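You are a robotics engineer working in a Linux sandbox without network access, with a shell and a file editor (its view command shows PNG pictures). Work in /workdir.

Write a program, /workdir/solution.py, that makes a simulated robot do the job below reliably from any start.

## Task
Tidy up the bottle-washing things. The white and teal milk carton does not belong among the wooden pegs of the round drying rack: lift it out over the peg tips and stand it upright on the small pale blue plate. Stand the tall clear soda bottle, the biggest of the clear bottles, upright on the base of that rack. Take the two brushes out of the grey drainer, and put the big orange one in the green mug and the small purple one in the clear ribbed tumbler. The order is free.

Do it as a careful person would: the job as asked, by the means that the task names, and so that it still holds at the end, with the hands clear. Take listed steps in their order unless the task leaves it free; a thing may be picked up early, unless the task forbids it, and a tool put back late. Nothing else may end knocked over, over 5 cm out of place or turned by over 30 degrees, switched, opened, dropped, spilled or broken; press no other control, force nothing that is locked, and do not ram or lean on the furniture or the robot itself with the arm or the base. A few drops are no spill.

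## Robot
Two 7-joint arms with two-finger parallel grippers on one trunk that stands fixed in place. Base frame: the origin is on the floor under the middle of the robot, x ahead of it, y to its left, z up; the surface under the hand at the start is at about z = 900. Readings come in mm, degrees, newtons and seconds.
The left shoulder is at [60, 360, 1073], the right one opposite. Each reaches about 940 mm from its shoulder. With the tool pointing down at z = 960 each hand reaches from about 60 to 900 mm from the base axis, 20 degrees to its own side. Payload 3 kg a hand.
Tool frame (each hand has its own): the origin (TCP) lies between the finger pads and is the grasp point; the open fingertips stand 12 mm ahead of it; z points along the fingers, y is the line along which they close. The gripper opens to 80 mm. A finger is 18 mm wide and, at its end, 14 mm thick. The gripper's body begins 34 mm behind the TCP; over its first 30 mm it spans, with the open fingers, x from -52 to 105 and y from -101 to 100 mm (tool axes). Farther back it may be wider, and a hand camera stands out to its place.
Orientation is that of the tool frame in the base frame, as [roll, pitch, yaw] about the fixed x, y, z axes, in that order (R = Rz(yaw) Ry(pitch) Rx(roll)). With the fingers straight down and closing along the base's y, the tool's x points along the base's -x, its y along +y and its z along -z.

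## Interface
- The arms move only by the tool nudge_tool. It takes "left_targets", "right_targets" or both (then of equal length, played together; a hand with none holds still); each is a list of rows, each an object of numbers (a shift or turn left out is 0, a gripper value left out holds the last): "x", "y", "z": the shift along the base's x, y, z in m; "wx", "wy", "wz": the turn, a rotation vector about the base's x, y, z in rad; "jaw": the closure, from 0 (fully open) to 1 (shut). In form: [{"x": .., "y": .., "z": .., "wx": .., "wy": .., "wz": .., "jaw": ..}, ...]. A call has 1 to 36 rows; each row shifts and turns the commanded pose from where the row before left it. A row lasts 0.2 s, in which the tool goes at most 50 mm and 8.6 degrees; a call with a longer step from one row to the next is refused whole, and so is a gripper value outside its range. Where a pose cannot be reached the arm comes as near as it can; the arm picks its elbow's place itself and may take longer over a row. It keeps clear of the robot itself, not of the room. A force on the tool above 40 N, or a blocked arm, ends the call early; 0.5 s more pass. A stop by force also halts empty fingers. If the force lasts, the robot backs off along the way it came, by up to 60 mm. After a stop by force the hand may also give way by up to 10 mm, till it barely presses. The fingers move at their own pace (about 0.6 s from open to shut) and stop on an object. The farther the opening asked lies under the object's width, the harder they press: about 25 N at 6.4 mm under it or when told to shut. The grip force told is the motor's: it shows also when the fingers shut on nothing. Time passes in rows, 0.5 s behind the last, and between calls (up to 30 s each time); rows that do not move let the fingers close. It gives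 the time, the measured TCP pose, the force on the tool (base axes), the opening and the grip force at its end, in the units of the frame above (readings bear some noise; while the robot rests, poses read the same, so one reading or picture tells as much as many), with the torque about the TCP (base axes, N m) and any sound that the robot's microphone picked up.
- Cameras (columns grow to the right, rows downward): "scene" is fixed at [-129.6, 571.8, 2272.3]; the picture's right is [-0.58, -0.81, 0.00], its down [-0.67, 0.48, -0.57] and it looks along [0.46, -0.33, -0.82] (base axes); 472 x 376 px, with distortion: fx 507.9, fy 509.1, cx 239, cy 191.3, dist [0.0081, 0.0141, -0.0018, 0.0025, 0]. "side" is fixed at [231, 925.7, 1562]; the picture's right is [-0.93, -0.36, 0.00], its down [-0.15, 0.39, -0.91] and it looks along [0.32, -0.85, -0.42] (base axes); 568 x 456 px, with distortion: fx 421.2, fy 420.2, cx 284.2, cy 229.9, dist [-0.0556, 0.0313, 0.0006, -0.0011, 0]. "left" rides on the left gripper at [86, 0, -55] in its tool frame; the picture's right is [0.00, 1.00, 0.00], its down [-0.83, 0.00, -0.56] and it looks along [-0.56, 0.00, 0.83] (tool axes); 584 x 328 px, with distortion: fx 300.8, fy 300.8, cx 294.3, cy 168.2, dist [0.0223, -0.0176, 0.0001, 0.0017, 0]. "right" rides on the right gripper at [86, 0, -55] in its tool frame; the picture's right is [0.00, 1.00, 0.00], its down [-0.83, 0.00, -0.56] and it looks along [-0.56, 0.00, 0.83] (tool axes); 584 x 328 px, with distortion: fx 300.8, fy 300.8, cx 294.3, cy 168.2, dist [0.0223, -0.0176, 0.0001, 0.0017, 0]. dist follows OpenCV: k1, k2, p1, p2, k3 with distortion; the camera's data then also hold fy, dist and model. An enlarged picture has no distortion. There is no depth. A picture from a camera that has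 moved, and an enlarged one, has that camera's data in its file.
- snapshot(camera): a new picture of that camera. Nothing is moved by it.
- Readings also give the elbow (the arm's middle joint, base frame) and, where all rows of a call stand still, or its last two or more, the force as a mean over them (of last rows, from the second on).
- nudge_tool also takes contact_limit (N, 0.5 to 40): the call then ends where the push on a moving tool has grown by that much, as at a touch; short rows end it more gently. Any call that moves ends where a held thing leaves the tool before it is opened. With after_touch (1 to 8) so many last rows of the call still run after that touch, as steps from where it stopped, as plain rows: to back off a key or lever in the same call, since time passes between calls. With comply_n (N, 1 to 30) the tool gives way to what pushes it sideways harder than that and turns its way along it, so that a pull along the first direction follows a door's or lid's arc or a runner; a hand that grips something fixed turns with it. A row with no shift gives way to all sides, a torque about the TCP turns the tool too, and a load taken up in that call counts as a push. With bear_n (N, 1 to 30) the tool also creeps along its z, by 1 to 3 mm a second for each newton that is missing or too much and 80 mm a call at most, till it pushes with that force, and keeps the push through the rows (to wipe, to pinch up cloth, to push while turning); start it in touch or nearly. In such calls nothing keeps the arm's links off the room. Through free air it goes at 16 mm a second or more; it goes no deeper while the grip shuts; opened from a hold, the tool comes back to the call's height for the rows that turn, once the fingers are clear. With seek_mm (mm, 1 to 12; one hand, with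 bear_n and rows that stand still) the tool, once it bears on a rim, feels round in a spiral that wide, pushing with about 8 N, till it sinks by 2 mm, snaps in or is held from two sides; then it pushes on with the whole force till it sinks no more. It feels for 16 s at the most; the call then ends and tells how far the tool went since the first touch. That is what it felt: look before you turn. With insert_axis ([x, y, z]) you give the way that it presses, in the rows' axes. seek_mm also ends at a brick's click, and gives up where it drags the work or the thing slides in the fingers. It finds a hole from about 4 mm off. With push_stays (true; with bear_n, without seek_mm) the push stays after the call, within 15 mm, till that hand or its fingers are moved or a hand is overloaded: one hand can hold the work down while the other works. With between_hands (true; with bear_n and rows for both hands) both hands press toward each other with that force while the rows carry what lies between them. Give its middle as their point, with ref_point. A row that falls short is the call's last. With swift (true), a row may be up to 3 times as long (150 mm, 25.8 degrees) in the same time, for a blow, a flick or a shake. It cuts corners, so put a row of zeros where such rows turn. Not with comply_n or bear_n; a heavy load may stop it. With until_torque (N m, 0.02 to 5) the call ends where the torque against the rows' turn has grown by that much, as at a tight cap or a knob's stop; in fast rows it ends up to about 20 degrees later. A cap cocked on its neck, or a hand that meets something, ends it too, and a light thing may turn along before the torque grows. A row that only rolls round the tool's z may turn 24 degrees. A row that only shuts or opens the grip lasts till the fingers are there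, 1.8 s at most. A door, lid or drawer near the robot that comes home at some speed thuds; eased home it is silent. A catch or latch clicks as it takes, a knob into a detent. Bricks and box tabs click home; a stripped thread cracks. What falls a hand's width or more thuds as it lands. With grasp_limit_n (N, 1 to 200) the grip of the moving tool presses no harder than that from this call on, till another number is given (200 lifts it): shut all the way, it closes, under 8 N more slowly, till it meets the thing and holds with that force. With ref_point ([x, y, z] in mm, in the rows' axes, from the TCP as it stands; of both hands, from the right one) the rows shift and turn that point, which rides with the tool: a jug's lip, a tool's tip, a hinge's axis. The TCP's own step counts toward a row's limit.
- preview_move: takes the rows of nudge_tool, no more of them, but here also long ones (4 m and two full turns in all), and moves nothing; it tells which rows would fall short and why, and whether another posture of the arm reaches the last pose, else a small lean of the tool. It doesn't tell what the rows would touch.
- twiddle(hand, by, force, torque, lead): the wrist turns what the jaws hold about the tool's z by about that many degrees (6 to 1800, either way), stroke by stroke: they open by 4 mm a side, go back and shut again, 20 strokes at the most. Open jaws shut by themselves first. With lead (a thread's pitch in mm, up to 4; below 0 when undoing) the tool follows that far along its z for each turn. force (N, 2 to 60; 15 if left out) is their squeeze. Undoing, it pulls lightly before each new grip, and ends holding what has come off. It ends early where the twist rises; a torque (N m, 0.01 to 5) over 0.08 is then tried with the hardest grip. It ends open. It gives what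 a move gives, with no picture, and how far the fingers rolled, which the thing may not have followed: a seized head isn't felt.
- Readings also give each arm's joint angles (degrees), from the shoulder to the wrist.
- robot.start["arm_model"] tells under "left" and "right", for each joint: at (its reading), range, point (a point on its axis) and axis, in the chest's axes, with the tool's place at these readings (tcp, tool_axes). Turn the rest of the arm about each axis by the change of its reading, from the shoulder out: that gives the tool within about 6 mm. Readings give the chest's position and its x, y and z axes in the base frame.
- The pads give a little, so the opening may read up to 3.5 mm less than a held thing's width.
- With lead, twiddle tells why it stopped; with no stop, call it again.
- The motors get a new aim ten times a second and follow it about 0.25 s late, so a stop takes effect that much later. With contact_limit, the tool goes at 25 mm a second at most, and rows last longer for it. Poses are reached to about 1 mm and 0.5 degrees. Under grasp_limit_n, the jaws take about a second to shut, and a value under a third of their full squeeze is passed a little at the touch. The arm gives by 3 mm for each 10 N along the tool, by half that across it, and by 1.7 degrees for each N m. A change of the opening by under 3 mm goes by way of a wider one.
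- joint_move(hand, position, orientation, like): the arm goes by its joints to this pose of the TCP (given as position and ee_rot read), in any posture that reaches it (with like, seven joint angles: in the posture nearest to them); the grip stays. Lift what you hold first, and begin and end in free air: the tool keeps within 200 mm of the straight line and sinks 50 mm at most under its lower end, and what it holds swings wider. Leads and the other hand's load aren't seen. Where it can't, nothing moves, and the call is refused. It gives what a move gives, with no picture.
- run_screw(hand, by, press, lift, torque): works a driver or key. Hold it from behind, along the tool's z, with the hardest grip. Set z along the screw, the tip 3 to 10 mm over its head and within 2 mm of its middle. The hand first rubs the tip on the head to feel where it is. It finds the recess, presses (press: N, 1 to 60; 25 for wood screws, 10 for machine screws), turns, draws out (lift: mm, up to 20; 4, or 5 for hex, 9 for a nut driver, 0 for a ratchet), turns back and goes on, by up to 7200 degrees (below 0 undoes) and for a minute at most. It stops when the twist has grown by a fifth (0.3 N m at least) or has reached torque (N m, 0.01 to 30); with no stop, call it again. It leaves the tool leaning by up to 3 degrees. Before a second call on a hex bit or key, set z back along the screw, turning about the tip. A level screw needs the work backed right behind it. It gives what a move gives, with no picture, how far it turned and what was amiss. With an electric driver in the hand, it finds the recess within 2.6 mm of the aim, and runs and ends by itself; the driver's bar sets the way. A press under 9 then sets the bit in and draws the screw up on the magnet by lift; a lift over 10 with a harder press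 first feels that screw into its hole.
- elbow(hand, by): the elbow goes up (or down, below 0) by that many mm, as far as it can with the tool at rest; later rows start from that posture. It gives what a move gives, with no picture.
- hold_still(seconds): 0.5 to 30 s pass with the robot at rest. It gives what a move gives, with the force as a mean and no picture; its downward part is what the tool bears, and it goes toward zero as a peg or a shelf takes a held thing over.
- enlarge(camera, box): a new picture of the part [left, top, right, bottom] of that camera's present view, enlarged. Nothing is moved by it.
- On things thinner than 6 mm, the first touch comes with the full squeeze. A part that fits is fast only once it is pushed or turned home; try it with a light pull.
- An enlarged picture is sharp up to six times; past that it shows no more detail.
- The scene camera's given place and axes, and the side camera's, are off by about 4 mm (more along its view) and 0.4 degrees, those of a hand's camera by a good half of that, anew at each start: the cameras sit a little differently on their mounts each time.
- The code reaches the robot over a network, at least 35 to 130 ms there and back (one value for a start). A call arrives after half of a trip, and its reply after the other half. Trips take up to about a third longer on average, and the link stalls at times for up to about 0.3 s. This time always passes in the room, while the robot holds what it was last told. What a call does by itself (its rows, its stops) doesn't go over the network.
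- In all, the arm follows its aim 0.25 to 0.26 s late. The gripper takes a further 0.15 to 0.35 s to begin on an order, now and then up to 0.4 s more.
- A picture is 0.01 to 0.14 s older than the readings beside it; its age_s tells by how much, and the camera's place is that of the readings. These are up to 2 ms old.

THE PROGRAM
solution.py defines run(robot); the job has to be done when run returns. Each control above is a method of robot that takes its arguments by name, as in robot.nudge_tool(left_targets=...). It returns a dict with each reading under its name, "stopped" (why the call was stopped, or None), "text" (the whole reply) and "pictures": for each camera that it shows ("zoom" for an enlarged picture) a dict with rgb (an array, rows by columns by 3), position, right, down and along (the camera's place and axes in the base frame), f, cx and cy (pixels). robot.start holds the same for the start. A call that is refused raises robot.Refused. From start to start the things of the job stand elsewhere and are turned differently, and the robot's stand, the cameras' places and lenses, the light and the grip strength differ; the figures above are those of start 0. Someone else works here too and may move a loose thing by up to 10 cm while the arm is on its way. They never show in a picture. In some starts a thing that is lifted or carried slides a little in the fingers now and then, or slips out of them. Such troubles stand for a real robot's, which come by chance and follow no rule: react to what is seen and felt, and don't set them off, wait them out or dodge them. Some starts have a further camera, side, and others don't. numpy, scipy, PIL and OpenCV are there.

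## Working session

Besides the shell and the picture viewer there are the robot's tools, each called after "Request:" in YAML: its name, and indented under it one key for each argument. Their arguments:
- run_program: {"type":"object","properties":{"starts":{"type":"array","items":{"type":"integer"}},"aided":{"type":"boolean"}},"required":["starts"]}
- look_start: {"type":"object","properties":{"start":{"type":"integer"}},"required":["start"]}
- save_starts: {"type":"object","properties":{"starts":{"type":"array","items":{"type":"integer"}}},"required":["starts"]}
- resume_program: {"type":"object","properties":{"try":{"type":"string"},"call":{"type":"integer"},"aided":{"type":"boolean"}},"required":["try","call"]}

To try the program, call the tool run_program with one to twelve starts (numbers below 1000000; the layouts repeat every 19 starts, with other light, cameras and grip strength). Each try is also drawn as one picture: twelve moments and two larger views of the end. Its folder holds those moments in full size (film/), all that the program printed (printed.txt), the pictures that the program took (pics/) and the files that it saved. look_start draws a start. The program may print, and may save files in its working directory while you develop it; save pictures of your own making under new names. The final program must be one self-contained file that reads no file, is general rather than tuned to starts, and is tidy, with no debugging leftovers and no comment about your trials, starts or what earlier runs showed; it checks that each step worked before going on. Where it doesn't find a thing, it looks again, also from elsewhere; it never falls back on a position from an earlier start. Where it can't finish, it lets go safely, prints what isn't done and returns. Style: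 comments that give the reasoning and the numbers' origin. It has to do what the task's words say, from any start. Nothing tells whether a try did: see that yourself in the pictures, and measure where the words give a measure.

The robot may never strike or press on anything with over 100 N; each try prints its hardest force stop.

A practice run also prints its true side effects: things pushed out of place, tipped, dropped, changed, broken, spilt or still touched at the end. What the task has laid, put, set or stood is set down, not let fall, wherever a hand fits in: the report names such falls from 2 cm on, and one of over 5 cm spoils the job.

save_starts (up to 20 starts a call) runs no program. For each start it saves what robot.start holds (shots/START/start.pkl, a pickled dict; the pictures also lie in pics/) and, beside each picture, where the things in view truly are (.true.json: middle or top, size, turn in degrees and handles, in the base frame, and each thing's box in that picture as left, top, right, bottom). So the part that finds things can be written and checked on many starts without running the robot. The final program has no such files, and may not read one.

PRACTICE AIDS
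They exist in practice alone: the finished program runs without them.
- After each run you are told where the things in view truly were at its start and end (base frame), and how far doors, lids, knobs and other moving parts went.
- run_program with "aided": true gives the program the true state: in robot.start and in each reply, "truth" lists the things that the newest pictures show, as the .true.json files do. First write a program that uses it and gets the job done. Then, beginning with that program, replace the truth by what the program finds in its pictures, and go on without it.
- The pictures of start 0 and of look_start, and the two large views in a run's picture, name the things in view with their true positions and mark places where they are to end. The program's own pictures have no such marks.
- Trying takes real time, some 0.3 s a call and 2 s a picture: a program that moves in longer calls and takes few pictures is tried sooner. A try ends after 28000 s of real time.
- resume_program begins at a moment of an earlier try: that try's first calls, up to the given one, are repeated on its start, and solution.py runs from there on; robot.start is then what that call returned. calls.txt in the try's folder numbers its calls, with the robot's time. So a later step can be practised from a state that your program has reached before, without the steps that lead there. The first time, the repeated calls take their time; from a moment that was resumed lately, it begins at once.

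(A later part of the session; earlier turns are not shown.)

```bash
cd /workdir && wc -l src/*.py && cat mk.sh && cat src/p0_head.py src/p1_see.py
```

```text
  117 src/p0_head.py
  373 src/p1_see.py
  428 src/p2_things.py
  368 src/p3_move.py
  222 src/p4_job.py
 1508 total
cd /workdir; if [ "$1" = final ]; then cat src/p[0-4]*.py > solution.py; else cat src/p[0-4]*.py dev_wrap.py > solution.py; fi; python -c "import ast;ast.parse(open('solution.py').read())"; wc -l solution.py
"""Tidy up the bottle-washing things.

The orange brush goes into the green mug, the purple brush into the tumbler, the milk carton from
the drying rack onto the plate, and the soda bottle onto the rack's base.

Every thing is found by matching its measured shape to the pictures of the hand cameras. One hand
works while the other watches from the side. Grasps, set-downs and paths are picked from many
candidates by the room they leave. After each step the result is looked at, and a step that did
not work is begun again from wherever the thing now is.

Lengths are in mm and angles in degrees. A pose is a 4 x 4 matrix in the base frame, and most
functions take a stack of poses as well as a single one.
"""
import itertools

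import cv2
import numpy as np
from scipy.spatial import KDTree
from scipy.spatial.transform import Rotation

COUNTER = 900.0  # height of the work surface, from the robot's description
SINK = COUNTER - 163  # the floor of the basin
CABINET, CABINET_DEPTH = COUNTER + 589, 312.0  # the lower edge of the cabinets on the wall
DRAINER_RIM = 130.0  # above the counter
OVER_RIM = 22.0  # room left under a load where it passes over a rim or the peg tips
FAR = 2000.0
UP = np.array([0.0, 0.0, 1.0])
FLAT = np.array([1.0, 1.0, 0.0])


# ---------------------------------------------------------------------------------- geometry

def unit(v):
    v = np.asarray(v, float)
    return v / np.maximum(np.linalg.norm(v, axis=-1, keepdims=True), 1e-9)


def vectors(x, y, z):
    return np.stack(np.broadcast_arrays(x, y, z), -1)


def direction(heading, dip=0.0):
    """The unit vector with that compass heading (0 is ahead), dipping below the horizontal."""
    heading, dip = np.radians(heading), np.radians(dip)
    return vectors(np.cos(heading) * np.cos(dip), np.sin(heading) * np.cos(dip), -np.sin(dip))


def heading_of(v):
    return np.degrees(np.arctan2(v[..., 1], v[..., 0]))


def angle_between(a, b):
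    return np.degrees(np.arccos(np.clip(np.sum(unit(a) * unit(b), -1), -1, 1)))


def flat_distance(a, b):
    return np.linalg.norm((a - b) * FLAT, axis=-1)


def pose_of(position, rotation=np.eye(3)):
    position = np.asarray(position, float)
    pose = np.zeros(np.broadcast_shapes(position.shape[:-1], rotation.shape[:-2]) + (4, 4))
    pose[..., :3, :3], pose[..., :3, 3], pose[..., 3, 3] = rotation, position, 1
    return pose


def place(pose):
    return pose[..., :3, 3]


def axis(pose, index=2):
    return pose[..., :3, index]


def tilt(pose):
    return angle_between(axis(pose), UP)


def shifted(pose, by):
    return pose_of(place(pose) + by, pose[..., :3, :3])


def turn(about, degrees=1.0):
    """Rotation matrices about unit vectors; with degrees left out, from rotation vectors."""
    vector = np.asarray(about, float) * np.asarray(degrees, float)[..., None]
    matrix = Rotation.from_rotvec(vector.reshape(-1, 3), degrees=True).as_matrix()
    return matrix.reshape(vector.shape[:-1] + (3, 3))


def turn_between(start, end):
    """The rotation vector (base axes, degrees) that leads from one pose to another."""
    matrix = end[..., :3, :3] @ np.swapaxes(start[..., :3, :3], -1, -2)
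    vector = Rotation.from_matrix(matrix.reshape(-1, 3, 3)).as_rotvec(degrees=True)
    return vector.reshape(matrix.shape[:-1])


def frame(z, towards_x):
    """The rotation with that z axis whose x axis lies as near as it can to towards_x."""
    z = unit(z)
    y = unit(np.cross(z, towards_x))
    return np.stack(np.broadcast_arrays(np.cross(y, z), y, z), -1)


def between(start, end, share):
    share = np.asarray(share, float)[..., None]
    return pose_of(place(start) + (place(end) - place(start)) * share,
                   turn(turn_between(start, end) * share) @ start[..., :3, :3])


def transform(pose, points):
    return points @ np.swapaxes(pose[..., :3, :3], -1, -2) + place(pose)[..., None, :]


def combinations(*choices):
    """One flat array for each argument; together they run through all combinations."""
    return np.array(list(itertools.product(*choices)), float).T


# ------------------------------------------------------------------------------------ seeing

# A colour is a sector of the plane (log red/green, log blue/green) after white balance, which
# shade and exposure hardly change: hue, half its range, least and most saturation. The values
# were read off pictures of the things. The ranges part the orange brush from the bananas (-76),
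# and the purple one from the rack and the soap label (130).
COLOURS = {
    "green": (-120, 22, 0.25, 9),
    "orange": (-60, 11, 0.40, 9),
    "purple": (98, 20, 0.12, 9),
    "teal": (178, 20, 0.22, 9),
    "slate": (128, 22, 0.09, 9),
    "pale blue": (168, 30, 0.05, 0.25),
    "wood": (-58, 25, 0.07, 0.40),
}


class View:
    """A picture, freed of distortion, with maps of its edges and colours."""

    def __init__(self, picture, white=None):
        self.rgb = np.ascontiguousarray(picture["rgb"])
        self.height, self.width = self.rgb.shape[:2]
        lens = np.array([[picture["f"], 0, picture["cx"]],
                         [0, picture.get("fy", picture["f"]), picture["cy"]], [0, 0, 1]], float)
        if picture.get("dist") is not None:
            maps = cv2.initUndistortRectifyMap(lens, np.array(picture["dist"], float), None, lens,
                                               (self.width, self.height), cv2.CV_32FC1)
            self.rgb = cv2.remap(self.rgb, *maps, cv2.INTER_CUBIC, borderMode=cv2.BORDER_REPLICATE)
        self.eye, self.focal = np.array(picture["position"], float), picture["f"]
        self.projection = lens @ np.array([picture["right"], picture["down"], picture["along"]])
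        # The 8 grey levels keep the grain of dark parts from being blown up by the logarithm.
        self.log = np.log(cv2.GaussianBlur(self.rgb.astype(np.float32), (0, 0), 0.8) + 8)
        chroma = self.log[..., [0, 2]] - self.log[..., 1:2]
        self.white = self._white(chroma) if white is None else white
        self.chroma = chroma - self.white
        self._maps = {}

    def _white(self, chroma):
        """In a picture of the counter, white is the commonest tint of the brighter half."""
        light = self.log.mean(2)
        bright = chroma[(light >= np.median(light)) & (light <= np.percentile(light, 97))]
        white = np.median(bright, 0)
        for radius in (0.12, 0.08, 0.05, 0.05):
            near = bright[np.linalg.norm(bright - white, axis=1) < radius]
            white = near.mean(0) if len(near) else white
        return white

    def _edges(self):
        """Edge strength (0 to 1) times the cosine and sine of twice the edge's direction.

        Doubling the angle drops which side is the darker one: clear things are lighter than
        their background in one view and darker in the next. Strength is taken relative to the
        strongest edge nearby, so that a faint outline counts as much as a bold one.
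        """
        gx, gy = (cv2.Scharr(self.log, cv2.CV_32F, *order, scale=1 / 32)
                  for order in ((1, 0), (0, 1)))
        xx, yy, xy = (gx * gx).mean(2), (gy * gy).mean(2), (gx * gy).mean(2)
        strength = np.sqrt(xx + yy)
        grain = 0.008  # about twice the gradient that the grain makes on the bare counter
        scale = (strength + 1e-6) * np.hypot(cv2.dilate(strength, np.ones((5, 5))), grain)
        return np.dstack([(yy - xx) / scale, -2 * xy / scale])

    def _gleams(self):
        """The same for thin bright lines, which is how the rim of a clear thing shows."""
        light = self.log.mean(2)
        light = cv2.GaussianBlur(light, (0, 0), 0.6) + 2 * cv2.GaussianBlur(light, (0, 0), 1.8)
        xx, yy, xy = (cv2.Sobel(light, cv2.CV_32F, *order, scale=1 / 4)
                      for order in ((2, 0), (0, 2), (1, 1)))
        oneway = np.hypot(xx - yy, 2 * xy) + 1e-6
        strength = np.clip(-(xx + yy), 0, oneway)
        scale = strength / oneway / np.hypot(cv2.dilate(strength, np.ones((5, 5))), 0.02)
        return np.dstack([(xx - yy) * scale, 2 * xy * scale])

    def _colour(self, name):
        hue, spread, least, most = COLOURS[name]
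        off = np.abs((heading_of(self.chroma) - hue + 180) % 360 - 180)
        saturation = np.linalg.norm(self.chroma, axis=2)
        margin = np.minimum(1 - off / spread,
                            np.minimum(saturation / least - 1, 1 - saturation / most))
        return np.clip(0.5 + 2 * margin, 0, 1)

    def map(self, kind, blur=0.0):
        if (kind, blur) not in self._maps:
            if blur:
                # Blurring flattens a line; the gain brings a clean edge back to about 1.
                gain = 1 if kind in COLOURS else np.hypot(1, blur / (1.4 if kind == "edge" else 0.9))
                found = np.clip(cv2.GaussianBlur(self.map(kind), (0, 0), blur) * gain, -1, 1)
            elif kind in COLOURS:
                found = self._colour(kind)
            else:
                found = self._edges() if kind == "edge" else self._gleams()
            self._maps[kind, blur] = found.astype(np.float32)
        return self._maps[kind, blur]

    def pixels(self, rays):
        """Columns, rows and visibility of points already multiplied by the projection."""
        depth = np.maximum(rays[..., 2], 1)
        u, v = (rays[..., 0] / depth).astype(np.float32), (rays[..., 1] / depth).astype(np.float32)
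        return u, v, (depth > 20) & (u > 1) & (v > 1) & (u < self.width - 2) & (v < self.height - 2)

    def sample(self, image, points):
        """The image's values at a table of points of the room, and which points are in view."""
        u, v, seen = self.pixels((points - self.eye) @ self.projection.T)
        return cv2.remap(image, u, v, cv2.INTER_LINEAR), seen

    def agreement(self, poses, marks, blur):
        """For each pose, the summed agreement with marks, their weight in view and in all."""
        kind, points, tangents, weights = marks
        onto = np.swapaxes(self.projection @ poses[:, :3, :3], 1, 2).astype(np.float32)
        origin = ((place(poses) - self.eye) @ self.projection.T).astype(np.float32)
        u, v, seen = self.pixels(points.astype(np.float32) @ onto + origin[:, None])
        values = cv2.remap(self.map(kind, blur), u, v, cv2.INTER_LINEAR)
        if kind not in COLOURS:
            tangents = tangents.astype(np.float32) @ onto
            du, dv = tangents[..., 0] - u * tangents[..., 2], tangents[..., 1] - v * tangents[..., 2]
            values = ((values[..., 0] * (du * du - dv * dv) + values[..., 1] * 2 * du * dv)
                      / (du * du + dv * dv + 1e-9))
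        weights = np.broadcast_to(weights, seen.shape)
        return (values * weights * seen).sum(1), (weights * seen).sum(1), weights.sum(1)


# A shape's own frame has its origin in the middle of its foot and z along its length. From the
# camera's place in that frame (eye, one row for each pose tried), a shape tells what a picture
# should show: groups of marks (kind, points, tangents, weights), each with its share of the score.

def around(eye, height, radius, angle):
    """Points about the z axis; the angle (radians) counts from the side that faces the eye."""
    angle = (np.arctan2(eye[:, 1:2], eye[:, 0:1]) + angle).astype(np.float32)
    return vectors(radius * np.cos(angle), radius * np.sin(angle), height)


def ring_edges(eye, height, radius, count, arc=360, kind="edge"):
    angle = np.radians(arc) * ((np.arange(count) + 0.5) / count - 0.5)
    return kind, around(eye, height, radius, angle), around(eye, 0, 1, angle + np.pi / 2), 1


def outline(eye, profile, count):
    """Points and tangents of the two sides of a turned profile, and whether they show."""
    heights, radii = np.array(profile, float).T
    height = np.tile(np.linspace(heights[0], heights[-1], 2 * count + 1)[1::2], 2)
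    radius = np.interp(height, heights, radii)
    slope = np.interp(height + 0.5, heights, radii) - np.interp(height - 0.5, heights, radii)
    # The outline lies where the surface's normal is square to the line of sight.
    cosine = (radius + slope * (eye[:, 2:] - height)) / (np.hypot(eye[:, :1], eye[:, 1:2]) + 1e-6)
    angle = np.arccos(np.clip(cosine, -1, 1)) * np.repeat([1, -1], count)
    return around(eye, height, radius, angle), around(eye, 1, slope, angle), np.abs(cosine) < 1


def patch(colour, eye, heights, radii, angles):
    height, radius, angle = combinations(heights, radii, np.radians(angles))
    return colour, around(eye, height, radius, angle), None, 1


def beyond_end(colour, eye, height, radius, outward):
    """Marks just past the outline of a cylinder's end (outward is +1 at its top, -1 at its foot)."""
    far_side = np.where((eye[:, 2:] - height) * outward > 0, np.pi, 0)
    return colour, around(eye, height, radius, far_side + np.linspace(-1.2, 1.2, 5)), None, 1


ALL_ROUND = np.arange(0, 360, 30)

# The sizes below were measured in enlarged pictures of each thing.


def plate_marks(eye):
    return [(0.5, ring_edges(eye, 19, 88, 40)),
            (0.5, patch("pale blue", eye, [15], [62, 80], ALL_ROUND)),
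            (-0.4, patch("pale blue", eye, [19], [97], ALL_ROUND))]


def mug_marks(eye):
    return [(0.35, ring_edges(eye, 118, 45.5, 24)),
            (0.2, ("edge", *outline(eye, [(5, 41), (118, 46)], 6))),
            (0.45, patch("green", eye, [12, 45, 80, 108], [42], [-55, -20, 20, 55])),
            (-0.3, ("green", *outline(eye, [(0, 50), (118, 54)], 4)))]


def tumbler_marks(eye):
    height, angle = combinations([55, 70, 85, 100, 115], np.radians([-40, -20, 0, 20, 40]))
    return [(0.55, ring_edges(eye, 134, 32.3, 32, kind="gleam")),
            (0.15, ring_edges(eye, 1, 27.5, 16)),
            (0.15, ("edge", *outline(eye, [(0, 28.5), (135, 34)], 8))),
            (-0.2, ("edge", *outline(eye, [(30, 38), (135, 42)], 8))),
            (0.2, ("edge", around(eye, height, 32, angle), UP[None], 1))]  # the ribs


def bottle_marks(eye):
    return [(0.25, ring_edges(eye, 224, 18, 16, kind="gleam")),
            (0.25, ring_edges(eye, 2, 35.5, 20)),
            (0.5, ("edge", *outline(eye, [(0, 36), (139, 37.5), (203, 19.5), (225, 19.5)], 12)))]


# Six pegs, 12 mm thick, on a circle of 61 mm radius; their tips are 200 and 170 mm up in turn.
PEGS = direction(np.arange(0, 360, 60)) * 61 + np.outer([200, 170] * 3, UP)
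RACK_BASE = 22


def rack_base_marks(eye):
    return [(0.35, ring_edges(eye, RACK_BASE, 85, 30)),
            (0.15, ring_edges(eye, 1, 87, 10, arc=140)),
            (0.5, patch("slate", eye, [RACK_BASE], [77], ALL_ROUND)),
            (-0.4, patch("slate", eye, [RACK_BASE / 2], [108], ALL_ROUND))]


def rack_marks(eye):
    peg, share = combinations(range(len(PEGS)), [0.2, 0.45, 0.7, 0.87, 0.93, 0.98])
    tips = PEGS[peg.astype(int)]
    middle = tips * vectors(1, 1, share)
    side = 6 * unit(np.cross(eye[:, None] - middle, UP))
    sides = np.concatenate([middle + side, middle - side], 1)
    return ([(0.5 * weight, marks) for weight, marks in rack_base_marks(eye)]
            + [(0.25, ("edge", sides, UP[None], 1)), (0.25, ("wood", middle, None, 1))])


CARTON_HALF = np.array([46.0, 30.0, 95.0])


def carton_marks(eye):
    """The box's edges, and the teal band (148 to 188 mm up) on all sides but the one at +y."""
    points, tangents, shows = [], [], []
    middle = CARTON_HALF * UP
    for along, (a, b) in enumerate(((1, 2), (0, 2), (0, 1))):
        steps = np.linspace(-0.85, 0.85, 7 if along == 2 else 5)
        for sign_a, sign_b, step in itertools.product((1, -1), (1, -1), steps):
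            corner = np.zeros(3)
            corner[[a, b, along]] = sign_a, sign_b, step
            points.append(middle + corner * (CARTON_HALF - 1.2))  # the edges are rounded
            tangents.append(np.eye(3)[along])
            shows.append((((eye - middle) * corner)[:, [a, b]] > CARTON_HALF[[a, b]]).any(1))

    def band(sides, heights):
        side, step, height = combinations(sides, [-0.8, 0, 0.8], heights)
        normal = direction(side)
        spots = (normal + direction(side + 90) * step[:, None]) * CARTON_HALF + np.outer(height, UP)
        return "teal", spots, None, np.sum(unit(eye[:, None] - spots) * normal, -1) > 0.15

    across = around(eye, 0, 1, np.radians([90, -90] * 3))
    beside = np.sign(across) * CARTON_HALF + 5 * across + np.outer([156, 168, 180] * 2, UP)
    return [(0.6, ("edge", np.array(points), np.array(tangents), np.array(shows).T)),
            (0.4, band([0, 180, 270], [153, 183])), (-0.3, band([0, 180, 270], [110, 140])),
            (-0.3, band([90], [168])), (-0.3, ("teal", beside, None, 1))]


def big_head_marks(eye):
    """The bristles (165 to 245 mm from the foot, 20 mm radius) and the collar below them."""
    return [(0.3, ("orange", *outline(eye, [(165, 15), (245, 15)], 6))),
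            (-0.3, ("orange", *outline(eye, [(165, 22), (245, 22)], 6))),
            (0.1, beyond_end("orange", eye, 242, 16, 1)), (-0.1, beyond_end("orange", eye, 248, 21, 1)),
            (0.1, beyond_end("orange", eye, 169, 16, -1)),
            (0.15, patch("orange", eye, [149, 158], [7], [0, 90, 270])),
            (-0.15, beyond_end("orange", eye, 142, 11, -1)),
            (0.25, ("edge", *outline(eye, [(110, 7.4), (144, 7.4), (145, 9.4), (158, 9.4)], 10)))]


def big_brush_marks(eye):
    return ([(0.7 * weight, marks) for weight, marks in big_head_marks(eye)]
            + [(0.3, ("edge", *outline(eye, [(0, 7.4), (140, 7.4)], 12)))])


def small_head_marks(eye):
    """The last 36 mm of the purple brush, which is all that shows above a rim."""
    return [(0.7, patch("purple", eye, [137, 147, 157, 164, 168], [4.5], [0, 90, 180, 270])),
            (0.3, ("edge", *outline(eye, [(134, 6.5), (170, 6.5)], 8))),
            (-0.35, ("purple", *outline(eye, [(134, 9), (170, 9)], 5))),
            (-0.2, beyond_end("purple", eye, 172.5, 6.5, 1))]


def small_brush_marks(eye):
    profile = np.array([(0, 4.3), (100, 4.3), (101, 2.9), (112, 2.9), (113, 6.5), (170, 6.5)])
    return [(0.4, ("purple", *outline(eye, profile - [0, 1.7], 28))),
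            (0.45, ("edge", *outline(eye, profile, 42))),
            (-0.4, ("purple", *outline(eye, profile + [0, 2], 28))),
            (0.15, patch("purple", eye, [1.5, 4, 166, 168.5], [2], [0, 180])),
            (-0.1, beyond_end("purple", eye, -2.5, 4.3, -1)),
            (-0.1, beyond_end("purple", eye, 172.5, 6.5, 1))]


def score(marks, views, poses, blur):
    """How well the views show a shape at each of the poses: 0 by chance, near 1 at best."""
    if len(poses) > 4000:
        return np.concatenate([score(marks, views, part, blur)
                               for part in np.array_split(poses, len(poses) // 3000 + 1)])
    sums = 0
    for view in views:
        groups = marks(np.einsum("nji,nj->ni", poses[:, :3, :3], view.eye - place(poses)))
        # A near view is blurred more, so that it forgives the same error in mm as a far one.
        nearness = view.focal / np.linalg.norm(view.eye - place(poses[0]) - 150 * axis(poses[0]))
        sums = sums + np.array([view.agreement(poses, group, blur * np.clip(round(nearness), 1, 2))
                                for _, group in groups])
    # A match that lies in one view alone, or at a picture's border, counts for less.
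    least = min(0.6, 2 / len(views)) * sums[:, 2] + 1
    return np.array([share for share, _ in groups]) @ (sums[:, 0] / np.maximum(sums[:, 1], least))


def refine(merit, pose, freedom, pivot):
    """Climb to the best pose nearby, by the cross-entropy method; gives it with its score.

    Each row of freedom is one way in which the pose may be off, and by about how much: a shift
    and a rotation vector, in base axes. Turns are about the point pivot mm up the shape.
    """
    random = np.random.default_rng(0)
    freedom = np.array(freedom, float)
    mean, spread = np.zeros(len(freedom)), np.eye(len(freedom))
    for blur in (2.5,) * 5 + (1.2,) * 4:
        tries = random.multivariate_normal(mean, spread, 60 * len(freedom))
        tries[0] = mean
        change = tries @ freedom
        rotation = turn(change[:, 3:]) @ pose[:3, :3]
        poses = pose_of(place(pose) + change[:, :3] + pivot * (axis(pose) - rotation[:, :, 2]),
                        rotation)
        scores = merit(poses, blur)
        best = np.argsort(-scores)[:len(tries) // 8]
        mean, spread = tries[best].mean(0), 0.85 * np.cov(tries[best].T) + 0.15 * spread
    return poses[best[0]], scores[best[0]]


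def best_match(marks, views, poses, freedom, pivot=0.0, peaks=6, doubt=None):
    """Score many poses, refine the best few that are distinct, and give the winner.

    Doubt, if given, tells for each pose how much of its score to take off as it is unlikely.
    """
    def merit(tried, blur):
        return score(marks, views, tried, blur) - (doubt(tried) if doubt else 0)

    scores = merit(poses, 2.5)
    results = []
    for _ in range(peaks):
        pose = poses[scores.argmax()]
        results.append(refine(merit, pose, freedom, pivot))
        same_turn = np.abs(poses[:, :3, :3] - pose[:3, :3]).max((1, 2)) < 0.4
        scores[(np.linalg.norm(place(poses) - place(pose), axis=1) < 20) & same_turn] = -1
    return max(results, key=lambda result: result[1])


def colour_spots(colour, views, low, high, step):
    """The points of a box in the room that have the colour in two views or more, and for each
    the share of the views that see it in which it does."""
    x, y, z = (np.arange(a, b + 1, step) for a, b in zip(low, high))
    points = vectors(x[:, None, None], y[:, None], z).reshape(len(x), -1, 3)
    votes, voters = 0, 0
    for view in views:
        value, seen = view.sample(view.map(colour), points)
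        votes, voters = votes + (value > 0.5) * seen * 1, voters + seen * 1
    return points[votes >= 2], votes[votes >= 2] / voters[votes >= 2]


def wall_distance(views):
    """The x of the tiled wall: the plane on which the views agree best about the tiles."""
    y, z = np.arange(-400.0, 500, 4), COUNTER + np.arange(40.0, 300, 4)
    best = (-1.0, 0.0)
    for x in np.arange(700.0, 1250, 4):
        samples = [view.sample(view.log[..., 1], vectors(x, y[:, None], z)) for view in views]
        details = [(image - cv2.blur(image, (9, 9))) * cv2.erode(np.uint8(seen), np.ones((9, 9)))
                   for image, seen in samples]
        together = sum(np.sum(a * b) for a, b in itertools.combinations(details, 2))
        apart = sum(np.sum((a * a + b * b) * (a * b != 0)) / 2
                    for a, b in itertools.combinations(details, 2))
        best = max(best, (together / (apart + 10), x))
    return best[1]


def sink_edge(views, wall):
    """The y at which the light counter gives way to the dark steel of the sink."""
    x, y = wall - np.arange(380.0, 540, 8), np.arange(-200.0, 900, 4)
    step, falls = np.repeat([1, -1], [20, 50]) / np.repeat([20, 50], [20, 50]), 0
    for view in views:
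        light, seen = view.sample(view.log[..., 1], vectors(x, y[:, None], COUNTER))
        in_view = np.correlate(seen.all(1), np.ones(len(step))) == len(step)
        falls = np.maximum(falls, np.correlate(np.percentile(light, 75, axis=1), step) * in_view)
    return y[falls.argmax() + 20]
```

```bash
cd /workdir && cat src/p2_things.py
```

```text
# ------------------------------------------------------------------------------------ things

HIT = 5.0  # the cost of touching an obstacle; mere preferences cost up to about 1


class Solid:
    """A cylinder or box that rises from a pose along its z axis. Weight 1 marks a sure obstacle."""

    def __init__(self, pose, height, radius=0.0, half=(0.0, 0.0), weight=1.0):
        self.pose, self.height, self.radius, self.half = pose, height, radius, half
        self.weight = weight

    @classmethod
    def block(cls, low, high, weight=1.0):
        size = np.subtract(high, low)
        return cls(pose_of(low + size * FLAT / 2), size[2], half=size[:2] / 2, weight=weight)

    def distance(self, points):
        def outside(a, b):
            return np.hypot(np.maximum(a, 0), np.maximum(b, 0)) + np.minimum(np.maximum(a, b), 0)

        local = (points - place(self.pose)) @ self.pose[:3, :3]
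        x, y, z = np.moveaxis(np.abs(local - UP * self.height / 2), -1, 0)
        return outside(outside(x - self.half[0], y - self.half[1]) - self.radius,
                       z - self.height / 2)


def crowding(centres, radii, margins, solids):
    """The cost of balls that come nearer to the solids than their margins, or into them."""
    cost = 0
    for solid in solids:
        lack = np.clip(1 - (solid.distance(centres) - radii) / margins, 0, 3)
        cost = cost + solid.weight * (lack.max(-1) ** 2 + (lack > 1).sum(-1) ** 0.5 * HIT)
    return cost


def spins(step, end=360):
    return pose_of(np.zeros(3), turn(UP, np.arange(0, end, step)))


def tool_poses(height, slant, aside=0.0):
    """Tool poses in a thing's frame. At slant 0 the tool points at the foot; with more, it comes
    more from the side, with its camera on the side of the foot."""
    return pose_of(vectors(aside, 0, height), turn([0, 1, 0], 180 - np.asarray(slant, float)))


def freedoms(x=0, y=0, z=0, about_x=0, about_y=0, about_z=0):
    rows = np.diag([x, y, z, about_x, about_y, about_z])
    return rows[rows.any(1)]


def grid(low, high, step):
    x, y = np.meshgrid(np.arange(low[0], high[0], step), np.arange(low[1], high[1], step))
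    return vectors(x.ravel(), y.ravel(), COUNTER)


class Thing:
    """A round thing that stands on the counter. Its pose is None until it has been seen."""

    def __init__(self, room, name, marks, height, radius, least_score, floor=0.0):
        self.room, self.name, self.marks = room, name, marks
        self.height, self.radius, self.floor = height, radius, floor
        self.least_score = least_score
        self.pose = None
        self.not_at = []  # places where it seemed to be from afar, but was not
        self.sighting = np.zeros(3), 0.0  # the place and score of the last look's best match

    def middle(self):
        return place(self.pose) + axis(self.pose) * self.height / 2

    def landmarks(self):
        """The points that a picture of the thing should show."""
        return transform(self.pose, np.outer([0.15, 0.5, 1], UP * self.height))

    def solids(self):
        return [Solid(self.pose, self.height, self.radius)]

    def not_tried(self, spots):
        for spot in self.not_at:
            spots = spots[flat_distance(spots, spot) > 50]
        return spots

    def search(self, views, low, high):
        """The best match to the views within a box of the room: its pose and score."""
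        spots = self.room.vacant(grid(low, high, 6), self)
        return best_match(self.marks, views, pose_of(spots), freedoms(4, 4), doubt=self.doubt)

    def doubt(self, poses):
        """A match where the kitchen's other things stand is likelier to be one of them."""
        return 0.07 * np.any([solid.distance(place(poses) + 10 * UP) < 0
                              for solid in self.room.fixtures() if solid.weight >= 0.1], 0)

    def convinces(self, pose, quality):
        """Whether a look has shown it. A half hidden thing scores low, but then a match in the
        same place as the look before had is no chance one, and takes over part of its score."""
        if flat_distance(place(pose), self.sighting[0]) < 12:
            quality += 0.3 * self.sighting[1]
        self.sighting = place(pose), quality
        return quality >= self.least_score


class Rack(Thing):
    def solids(self):
        feet = transform(self.pose, PEGS * FLAT)
        return ([Solid(self.pose, RACK_BASE, self.radius)]
                + [Solid(pose_of(foot), peg[2], 6) for foot, peg in zip(feet, PEGS)])

    def search(self, views, low, high):
        base, _ = best_match(rack_base_marks, views, pose_of(grid(low, high, 8)), freedoms(5, 5))
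        return best_match(self.marks, views, base @ spins(4, 120), freedoms(3, 3, about_z=3))


class Load(Thing):
    """A thing to be moved onto or into its goal."""

    symmetry = 15  # the thing is the same to the fingers after a turn by this about its axis
    opening = 80.0  # of the fingers on their way to it and from it

    def __init__(self, goal, *arguments):
        super().__init__(goal.room, *arguments)
        self.goal = goal
        self.missed_at = None  # where a hand last failed to see it from close by

    def top_marks(self, eye):
        """The marks of the part that is sure to show."""
        return self.marks(eye)

    def end_poses(self):
        """The poses in which it may be let go, and the cost of each."""
        return shifted(spins(10), place(self.goal.pose) + UP * self.goal.floor), np.zeros(36)

    def is_done(self):
        # Neither the plate's well nor the ring of pegs leaves more play than 22 mm.
        return tilt(self.pose) < 10 and flat_distance(place(self.pose), place(self.goal.pose)) < 22

    def lies(self):
        return tilt(self.pose) > 55

    def grips(self):
        """The tool poses, in its own frame, in which it may be held, and the cost of each."""
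        raise NotImplementedError

    def grasps(self, grips):
        """The tool poses in the room that give the grips (ways by grips), and their costs."""
        return self.pose @ spins(self.symmetry)[:, None] @ grips, 0

    def in_rack(self):
        rack = self.room.rack
        return (self.pose is not None and rack.pose is not None
                and flat_distance(place(self.pose), place(rack.pose)) < rack.radius)

    def lift(self):
        """How far it must go straight up to be free."""
        if self.in_rack():
            return COUNTER + self.room.rack.height + OVER_RIM - place(self.pose)[2]
        return 60.0 if self.lies() else 15.0

    def refuges(self):
        """Where to leave it if the step is given up: poses, costs, and the height to come from."""
        return self.pose[None], np.zeros(1), self.lift()

    def hull(self):
        """Points all round it, in its own frame; 25 mm is how far a held thing's foot may be off."""
        heading, height = combinations(ALL_ROUND, [0, self.height / 3, self.height * 2 / 3])
        return direction(heading) * max(self.radius, 25) + np.outer(height, UP)


class Carton(Load):
    symmetry = 180
    width, opening = 60.0, 74.0  # opened wider, a finger would meet the peg beside the carton

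    def grips(self):
        """It weighs 1 kg and swings in a grip that is off its middle. The more the hand slants,
        the higher and the nearer to the edge it must grip for its palm to clear the top."""
        height, slant, aside, cost = np.array([
            (164, 0, 0, 0), (164, 0, -7, 0.15), (164, 0, 7, 0.15), (172, 15, 0, 0.4), (172, -15, 0, 0.4),
            (170, 15, -7, 0.5), (170, -15, 7, 0.5), (176, 30, -10, 1), (176, -30, 10, 1)]).T
        return tool_poses(height, slant, aside), cost

    def refuges(self):
        """It fits too closely between the pegs to be put back unseen."""
        return *self.end_poses(), self.goal.height + OVER_RIM

    def solids(self):
        return [Solid(self.pose, self.height, half=CARTON_HALF[:2])]

    def search(self, views, low, high):
        spots = grid(low, high, 9)
        teal, share = colour_spots("teal", views, [*low[:2], COUNTER], [*high[:2], COUNTER + 220], 12)
        # Only places that have the band's colour above them are worth trying in every turn.
        spots = spots[np.argsort(-KDTree(teal[share >= 0.6] * FLAT).query_ball_point(
            spots * FLAT, 55, return_length=True), kind="stable")[:600]]
        poses = shifted(spins(10), self.room.supported(spots)[:, None]).reshape(-1, 4, 4)
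        return best_match(self.marks, views, poses, freedoms(5, 5, about_z=5))


class Bottle(Load):
    width = 39.0

    def grips(self):
        """In the rack, only the neck (from 203 mm up) stands above the pegs."""
        slants = np.arange(-90, 61, 15)  # beyond 60, the camera would meet the bottle
        return tool_poses(211, slants), (slants / 60) ** 2

    def solids(self):
        return [Solid(self.pose, 180, self.radius), Solid(self.pose, self.height, 20)]

    def search(self, views, low, high):
        spots = self.room.supported(self.room.vacant(grid(low, high, 6), self))
        standing = best_match(self.marks, views, pose_of(spots), freedoms(4, 4))
        if standing[1] > 1.3 * self.least_score:
            return standing
        ways = frame(direction(np.arange(0, 360, 8)), UP)
        feet = grid(low, high, 9)[:, None] + UP * self.radius - ways[..., 2] * self.height / 2
        lying = best_match(self.marks, views, pose_of(feet, ways).reshape(-1, 4, 4),
                           freedoms(5, 5, about_z=4), self.height / 2, peaks=8)
        return max(standing, lying, key=lambda match: match[1])


class Brush(Load):
    """It stands head up, with its handle down in the drainer, so it is taken by the head."""

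    @property
    def opening(self):
        return self.width + 45

    def landmarks(self):
        lowest = self.height / 2 if self.lies() else self.head - 20
        return transform(self.pose, np.outer([lowest, self.head, self.height], UP))

    def solids(self):
        head = shifted(self.pose, axis(self.pose) * self.height * 2 / 3)
        return [Solid(self.pose, self.height, 5), Solid(head, self.height / 3, self.radius)]

    def grips(self):
        """One that lies may also be taken by the handle or from its far end, to fetch it out."""
        heights, most_slant = (self.grip_heights, 135) if self.lies() else (self.grip_heights[:1], 90)
        height, slant, sign = combinations(heights, range(self.least_slant, most_slant, 15), [1, -1])
        return tool_poses(height, slant * sign), (heights[0] - height) / 100

    def grasps(self, grips):
        """One that lies is reached only by fingers that close level with the ground. They may
        stand askew, to keep the wide palm off the things beside it, and swing it round as they shut."""
        if not self.lies():
            return super().grasps(grips)
        spin, skew = combinations([0, 180], [0, 22, -22, 45, -45])
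        holds = np.linalg.inv(pose_of(np.zeros(3), turn(UP, spin))[:, None] @ grips)
        square = self.pose @ np.linalg.inv(holds)
        grasps = pose_of(place(square), turn(UP, skew)[:, None] @ square[..., :3, :3])
        swung = transform(grasps @ holds, np.outer(np.linspace(0, self.height, 7), UP))
        blocked = crowding(swung, 0, 20.0, self.room.solids(without=[self]))
        return grasps, np.abs(skew[:, None]) / 22 * (0.5 + blocked)

    def search(self, views, low, high):
        spots, share = colour_spots(self.colour, views, [*low[:2], SINK], [*high[:2], COUNTER + 260], 7)
        order = np.argsort(np.random.default_rng(0).uniform(0, 0.4, len(share)) - share)
        spots = self.not_tried(spots[order])[:200]
        matches = []
        for marks, rises, doubt in ((self.top_marks, [45, 55, 65, 80], self.doubt_standing),
                                    (self.marks, [0, 20], self.doubt_lying)):
            ways = frame(direction(*combinations(np.arange(0, 360, 10), -np.array(rises))), UP)
            poses = pose_of(spots[:, None] - ways[..., 2] * self.head, ways).reshape(-1, 4, 4)
            poses = poses[doubt(poses) < 0.25]
            if len(poses):
                matches.append(best_match(marks, views, poses, freedoms(5, 5, 5, 6, 6, 6), self.head,
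                                          doubt=doubt))
        if not matches:
            return None, 0.0
        pose, quality = max(matches, key=lambda match: match[1])
        return pose_of(place(pose), frame(axis(pose), UP)), quality

    def doubt_standing(self, poses):
        """The floors of the drainer and the cups are 5 to 25 mm above the counter."""
        off_floor = np.abs(place(poses)[:, 2] - COUNTER - 15) - 10
        return np.maximum(off_floor, 0) / 100 + np.maximum(tilt(poses) - 50, 0) / 30

    def doubt_lying(self, poses):
        """No end can be under the ground, and mostly both are on it or on a cloth."""
        ends = transform(poses, np.outer([0, self.height], UP))
        above = ends[..., 2] - self.room.ground_level(ends) - self.width / 2
        return (np.maximum(-above, 0) / 60 + np.clip(above - 10, 0, 30) / 400).sum(1)

    def refuges(self):
        """One that lies is laid where there is room for a hand over its head, or else put back."""
        if not self.lies():
            return super().refuges()
        wall, sink = self.room.wall, self.room.sink
        heads = grid([wall - 500, sink - 600], [wall - 200, sink - 200], 25) + UP * self.width / 2
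        ways = frame(direction(np.arange(90, 271, 30)), UP)
        poses = pose_of(heads[:, None] - ways[..., 2] * self.head, ways).reshape(-1, 4, 4)
        poses = poses[self.room.ground_level(place(poses)) == COUNTER]
        balls = np.array([(0, 0, 0, 15), (0, 0, self.head / 2, 15), (0, 0, self.head, 30),
                          (120, 0, self.head, 90)])
        costs = crowding(transform(poses, balls[:, :3]), balls[:, 3], 60.0,
                         self.room.solids(without=[self]))
        return np.concatenate([poses, self.pose[None]]), np.r_[costs, HIT], 40.0

    def end_poses(self):
        """It is set down leaning nearly as it will rest, so that it only sinks against the rim."""
        toward = direction(ALL_ROUND)
        feet = place(self.goal.pose) + UP * (self.goal.floor + 2) - toward * self.foot_aside
        leaning = pose_of(feet, frame(direction(ALL_ROUND, self.lean - 90), UP))
        poses = (leaning[:, None] @ spins(15)).reshape(-1, 4, 4)
        # The head should not hang in the way to the other cup.
        heads, costs = place(poses) + axis(poses) * self.height, np.zeros(len(poses))
        for cup in (self.room.mug, self.room.tumbler):
            if cup is not self.goal and cup.pose is not None:
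                costs += 3 * np.exp(-flat_distance(heads, place(cup.pose)) / 60)
        return poses, costs

    def is_done(self):
        """It is in the cup if its handle points down through the cup's mouth. The head alone
        gives that line to about 10 mm."""
        if self.lies():
            return False
        foot, along = place(self.pose), axis(self.pose)
        at_rim = foot + along * (COUNTER + self.goal.height - foot[2]) / along[2]
        return flat_distance(at_rim, place(self.goal.pose)) < self.goal.radius + 10

    def lift(self):
        """Over the drainer's rim, or, where it has fallen, over the tray and the cloth."""
        return max(COUNTER + (25 if self.lies() else DRAINER_RIM) + OVER_RIM - place(self.pose)[2], 20)


class BigBrush(Brush):
    colour, head, top_marks = "orange", 205.0, staticmethod(big_head_marks)
    width = 19.0  # the bristles give way down to their core
    lean, foot_aside = 24.0, 22.0  # leaves 9 mm to the mug's wall below and 15 mm to its rim
    grip_heights = 202, 152, 90, 30
    least_slant = 55  # with less, the end of the head would meet the palm


class SmallBrush(Brush):
    colour, head, top_marks = "purple", 153.0, staticmethod(small_head_marks)
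    width = 8.0
    lean, foot_aside = 12.0, 12.0  # leaves 9 mm to the tumbler's wall, below and at the rim
    grip_heights, least_slant = (157, 143, 80, 25), 25


class Room:
    """What is known of the counter and the things on it."""

    def __init__(self):
        self.wall, self.sink = None, None  # the x of the one, and the y where the other begins
        # Height, radius, the least score that counts as seen, and the height of the inner floor.
        self.rack = Rack(self, "drying rack", rack_marks, 200, 88, 0.25, RACK_BASE)
        self.plate = Thing(self, "plate", plate_marks, 19, 88, 0.3, 5)
        self.mug = Thing(self, "mug", mug_marks, 118, 46, 0.3, 9)
        self.tumbler = Thing(self, "tumbler", tumbler_marks, 135, 34, 0.3, 7)
        self.carton = Carton(self.plate, "milk carton", carton_marks, 190, 55, 0.3)
        self.bottle = Bottle(self.rack, "soda bottle", bottle_marks, 225, 37.5, 0.3)
        self.big_brush = BigBrush(self.mug, "orange brush", big_brush_marks, 245, 20, 0.35)
        self.small_brush = SmallBrush(self.tumbler, "purple brush", small_brush_marks, 170, 6.5, 0.35)
        # The orange brush leans over the purple one, and the carton takes the bottle's place.
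        self.loads = [self.big_brush, self.small_brush, self.carton, self.bottle]
        self.things = [self.rack, self.plate, self.mug, self.carton, self.bottle, self.tumbler,
                       self.big_brush, self.small_brush]

    def vacant(self, spots, thing):
        """The spots that are not inside one of the things that are surer to be found than this."""
        for other in self.things[:self.things.index(thing)]:
            for solid in other.solids() if other.pose is not None else []:
                spots = spots[solid.distance(spots + 60 * UP) > thing.radius / 2]
        return thing.not_tried(spots)

    def supported(self, spots):
        """The spots of the counter, raised where they lie on the rack's base or on the plate."""
        for support in (self.rack, self.plate):
            if support.pose is not None:
                on_it = flat_distance(spots, place(support.pose)) < 60
                spots = spots + np.outer(on_it * support.floor, UP)
        return spots

    def basin(self):
        """The corners of the sink's basin, as measured from the wall and the sink's edge."""
        return np.array([self.wall - 510, self.sink + 42]), np.array([self.wall - 185, self.sink + 430])

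    def ground_level(self, points):
        low, high = self.basin()
        return np.where(((points[..., :2] > low) & (points[..., :2] < high)).all(-1), SINK, COUNTER)

    def ground(self):
        if self.wall is None:
            return [Solid.block([-FAR, -FAR, 0], [FAR, FAR, COUNTER])]
        (front, right), (back, left) = self.basin()
        return [Solid.block([-FAR, -FAR, 0], [FAR, FAR, SINK]),
                Solid.block([-FAR, -FAR, 0], [FAR, right, COUNTER]),
                Solid.block([-FAR, left, 0], [FAR, FAR, COUNTER]),
                Solid.block([-FAR, right, 0], [front, left, COUNTER]),
                Solid.block([back, right, 0], [FAR, left, COUNTER])]

    def pitfalls(self):
        """A load is better not carried where it would be hard to get back: over the basin, and
        within a palm's half width of the things along the wall."""
        low, high = self.basin()
        return [Solid.block([*low - 30, 0], [*high, FAR], 0.08),
                Solid.block([self.wall - 210, -FAR, 0], [FAR, FAR, FAR], 0.03)]

    def fixtures(self):
        """Blocks to keep out of, each given by how far it stands out from the wall."""
        if self.wall is None:
            return []
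        blocks = [  # depth, right and left end (from the sink's edge), bottom, top, weight
            (0, -FAR, FAR, 0, FAR, 1),  # the wall
            (CABINET_DEPTH + 15, -FAR, FAR, CABINET - 15, FAR, 1),  # 15 mm for the wall's error
            (110, -590, -380, 0, COUNTER + 55, 1),  # the bananas
            (115, -225, -25, 0, COUNTER + 22, 1),  # the soap tray
            (100, -220, -115, 0, COUNTER + 68, 1),  # the sponge
            (100, -115, -30, 0, COUNTER + 280, 1),  # the soap
            (165, 55, 175, 0, COUNTER + 105, 1),  # the drainer, below where fingers must go
            (330, 400, FAR, 0, COUNTER + 280, 1),  # the tap
            # Whatever else stands along the wall is kept away from where there is a choice.
            (170, -FAR, FAR, 0, COUNTER + DRAINER_RIM, 0.05), (110, -FAR, FAR, 0, COUNTER + 280, 0.03)]
        solids = [Solid.block([self.wall - depth, self.sink + right, bottom],
                              [FAR, self.sink + left, top], weight)
                  for depth, right, left, bottom, top, weight in blocks]
        if self.rack.pose is not None:
            # Right of the rack, the baby bottles and the steriliser reach farther out.
            solids.append(Solid.block([self.wall - 355, -FAR, 0],
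                                      [FAR, place(self.rack.pose)[1] - 210, COUNTER + 270], 0.1))
        return solids

    def solids(self, without=()):
        """All that is known to stand on the ground or above it."""
        known = [thing for thing in self.things if thing.pose is not None and thing not in without]
        return self.fixtures() + [solid for thing in known for solid in thing.solids()]
```

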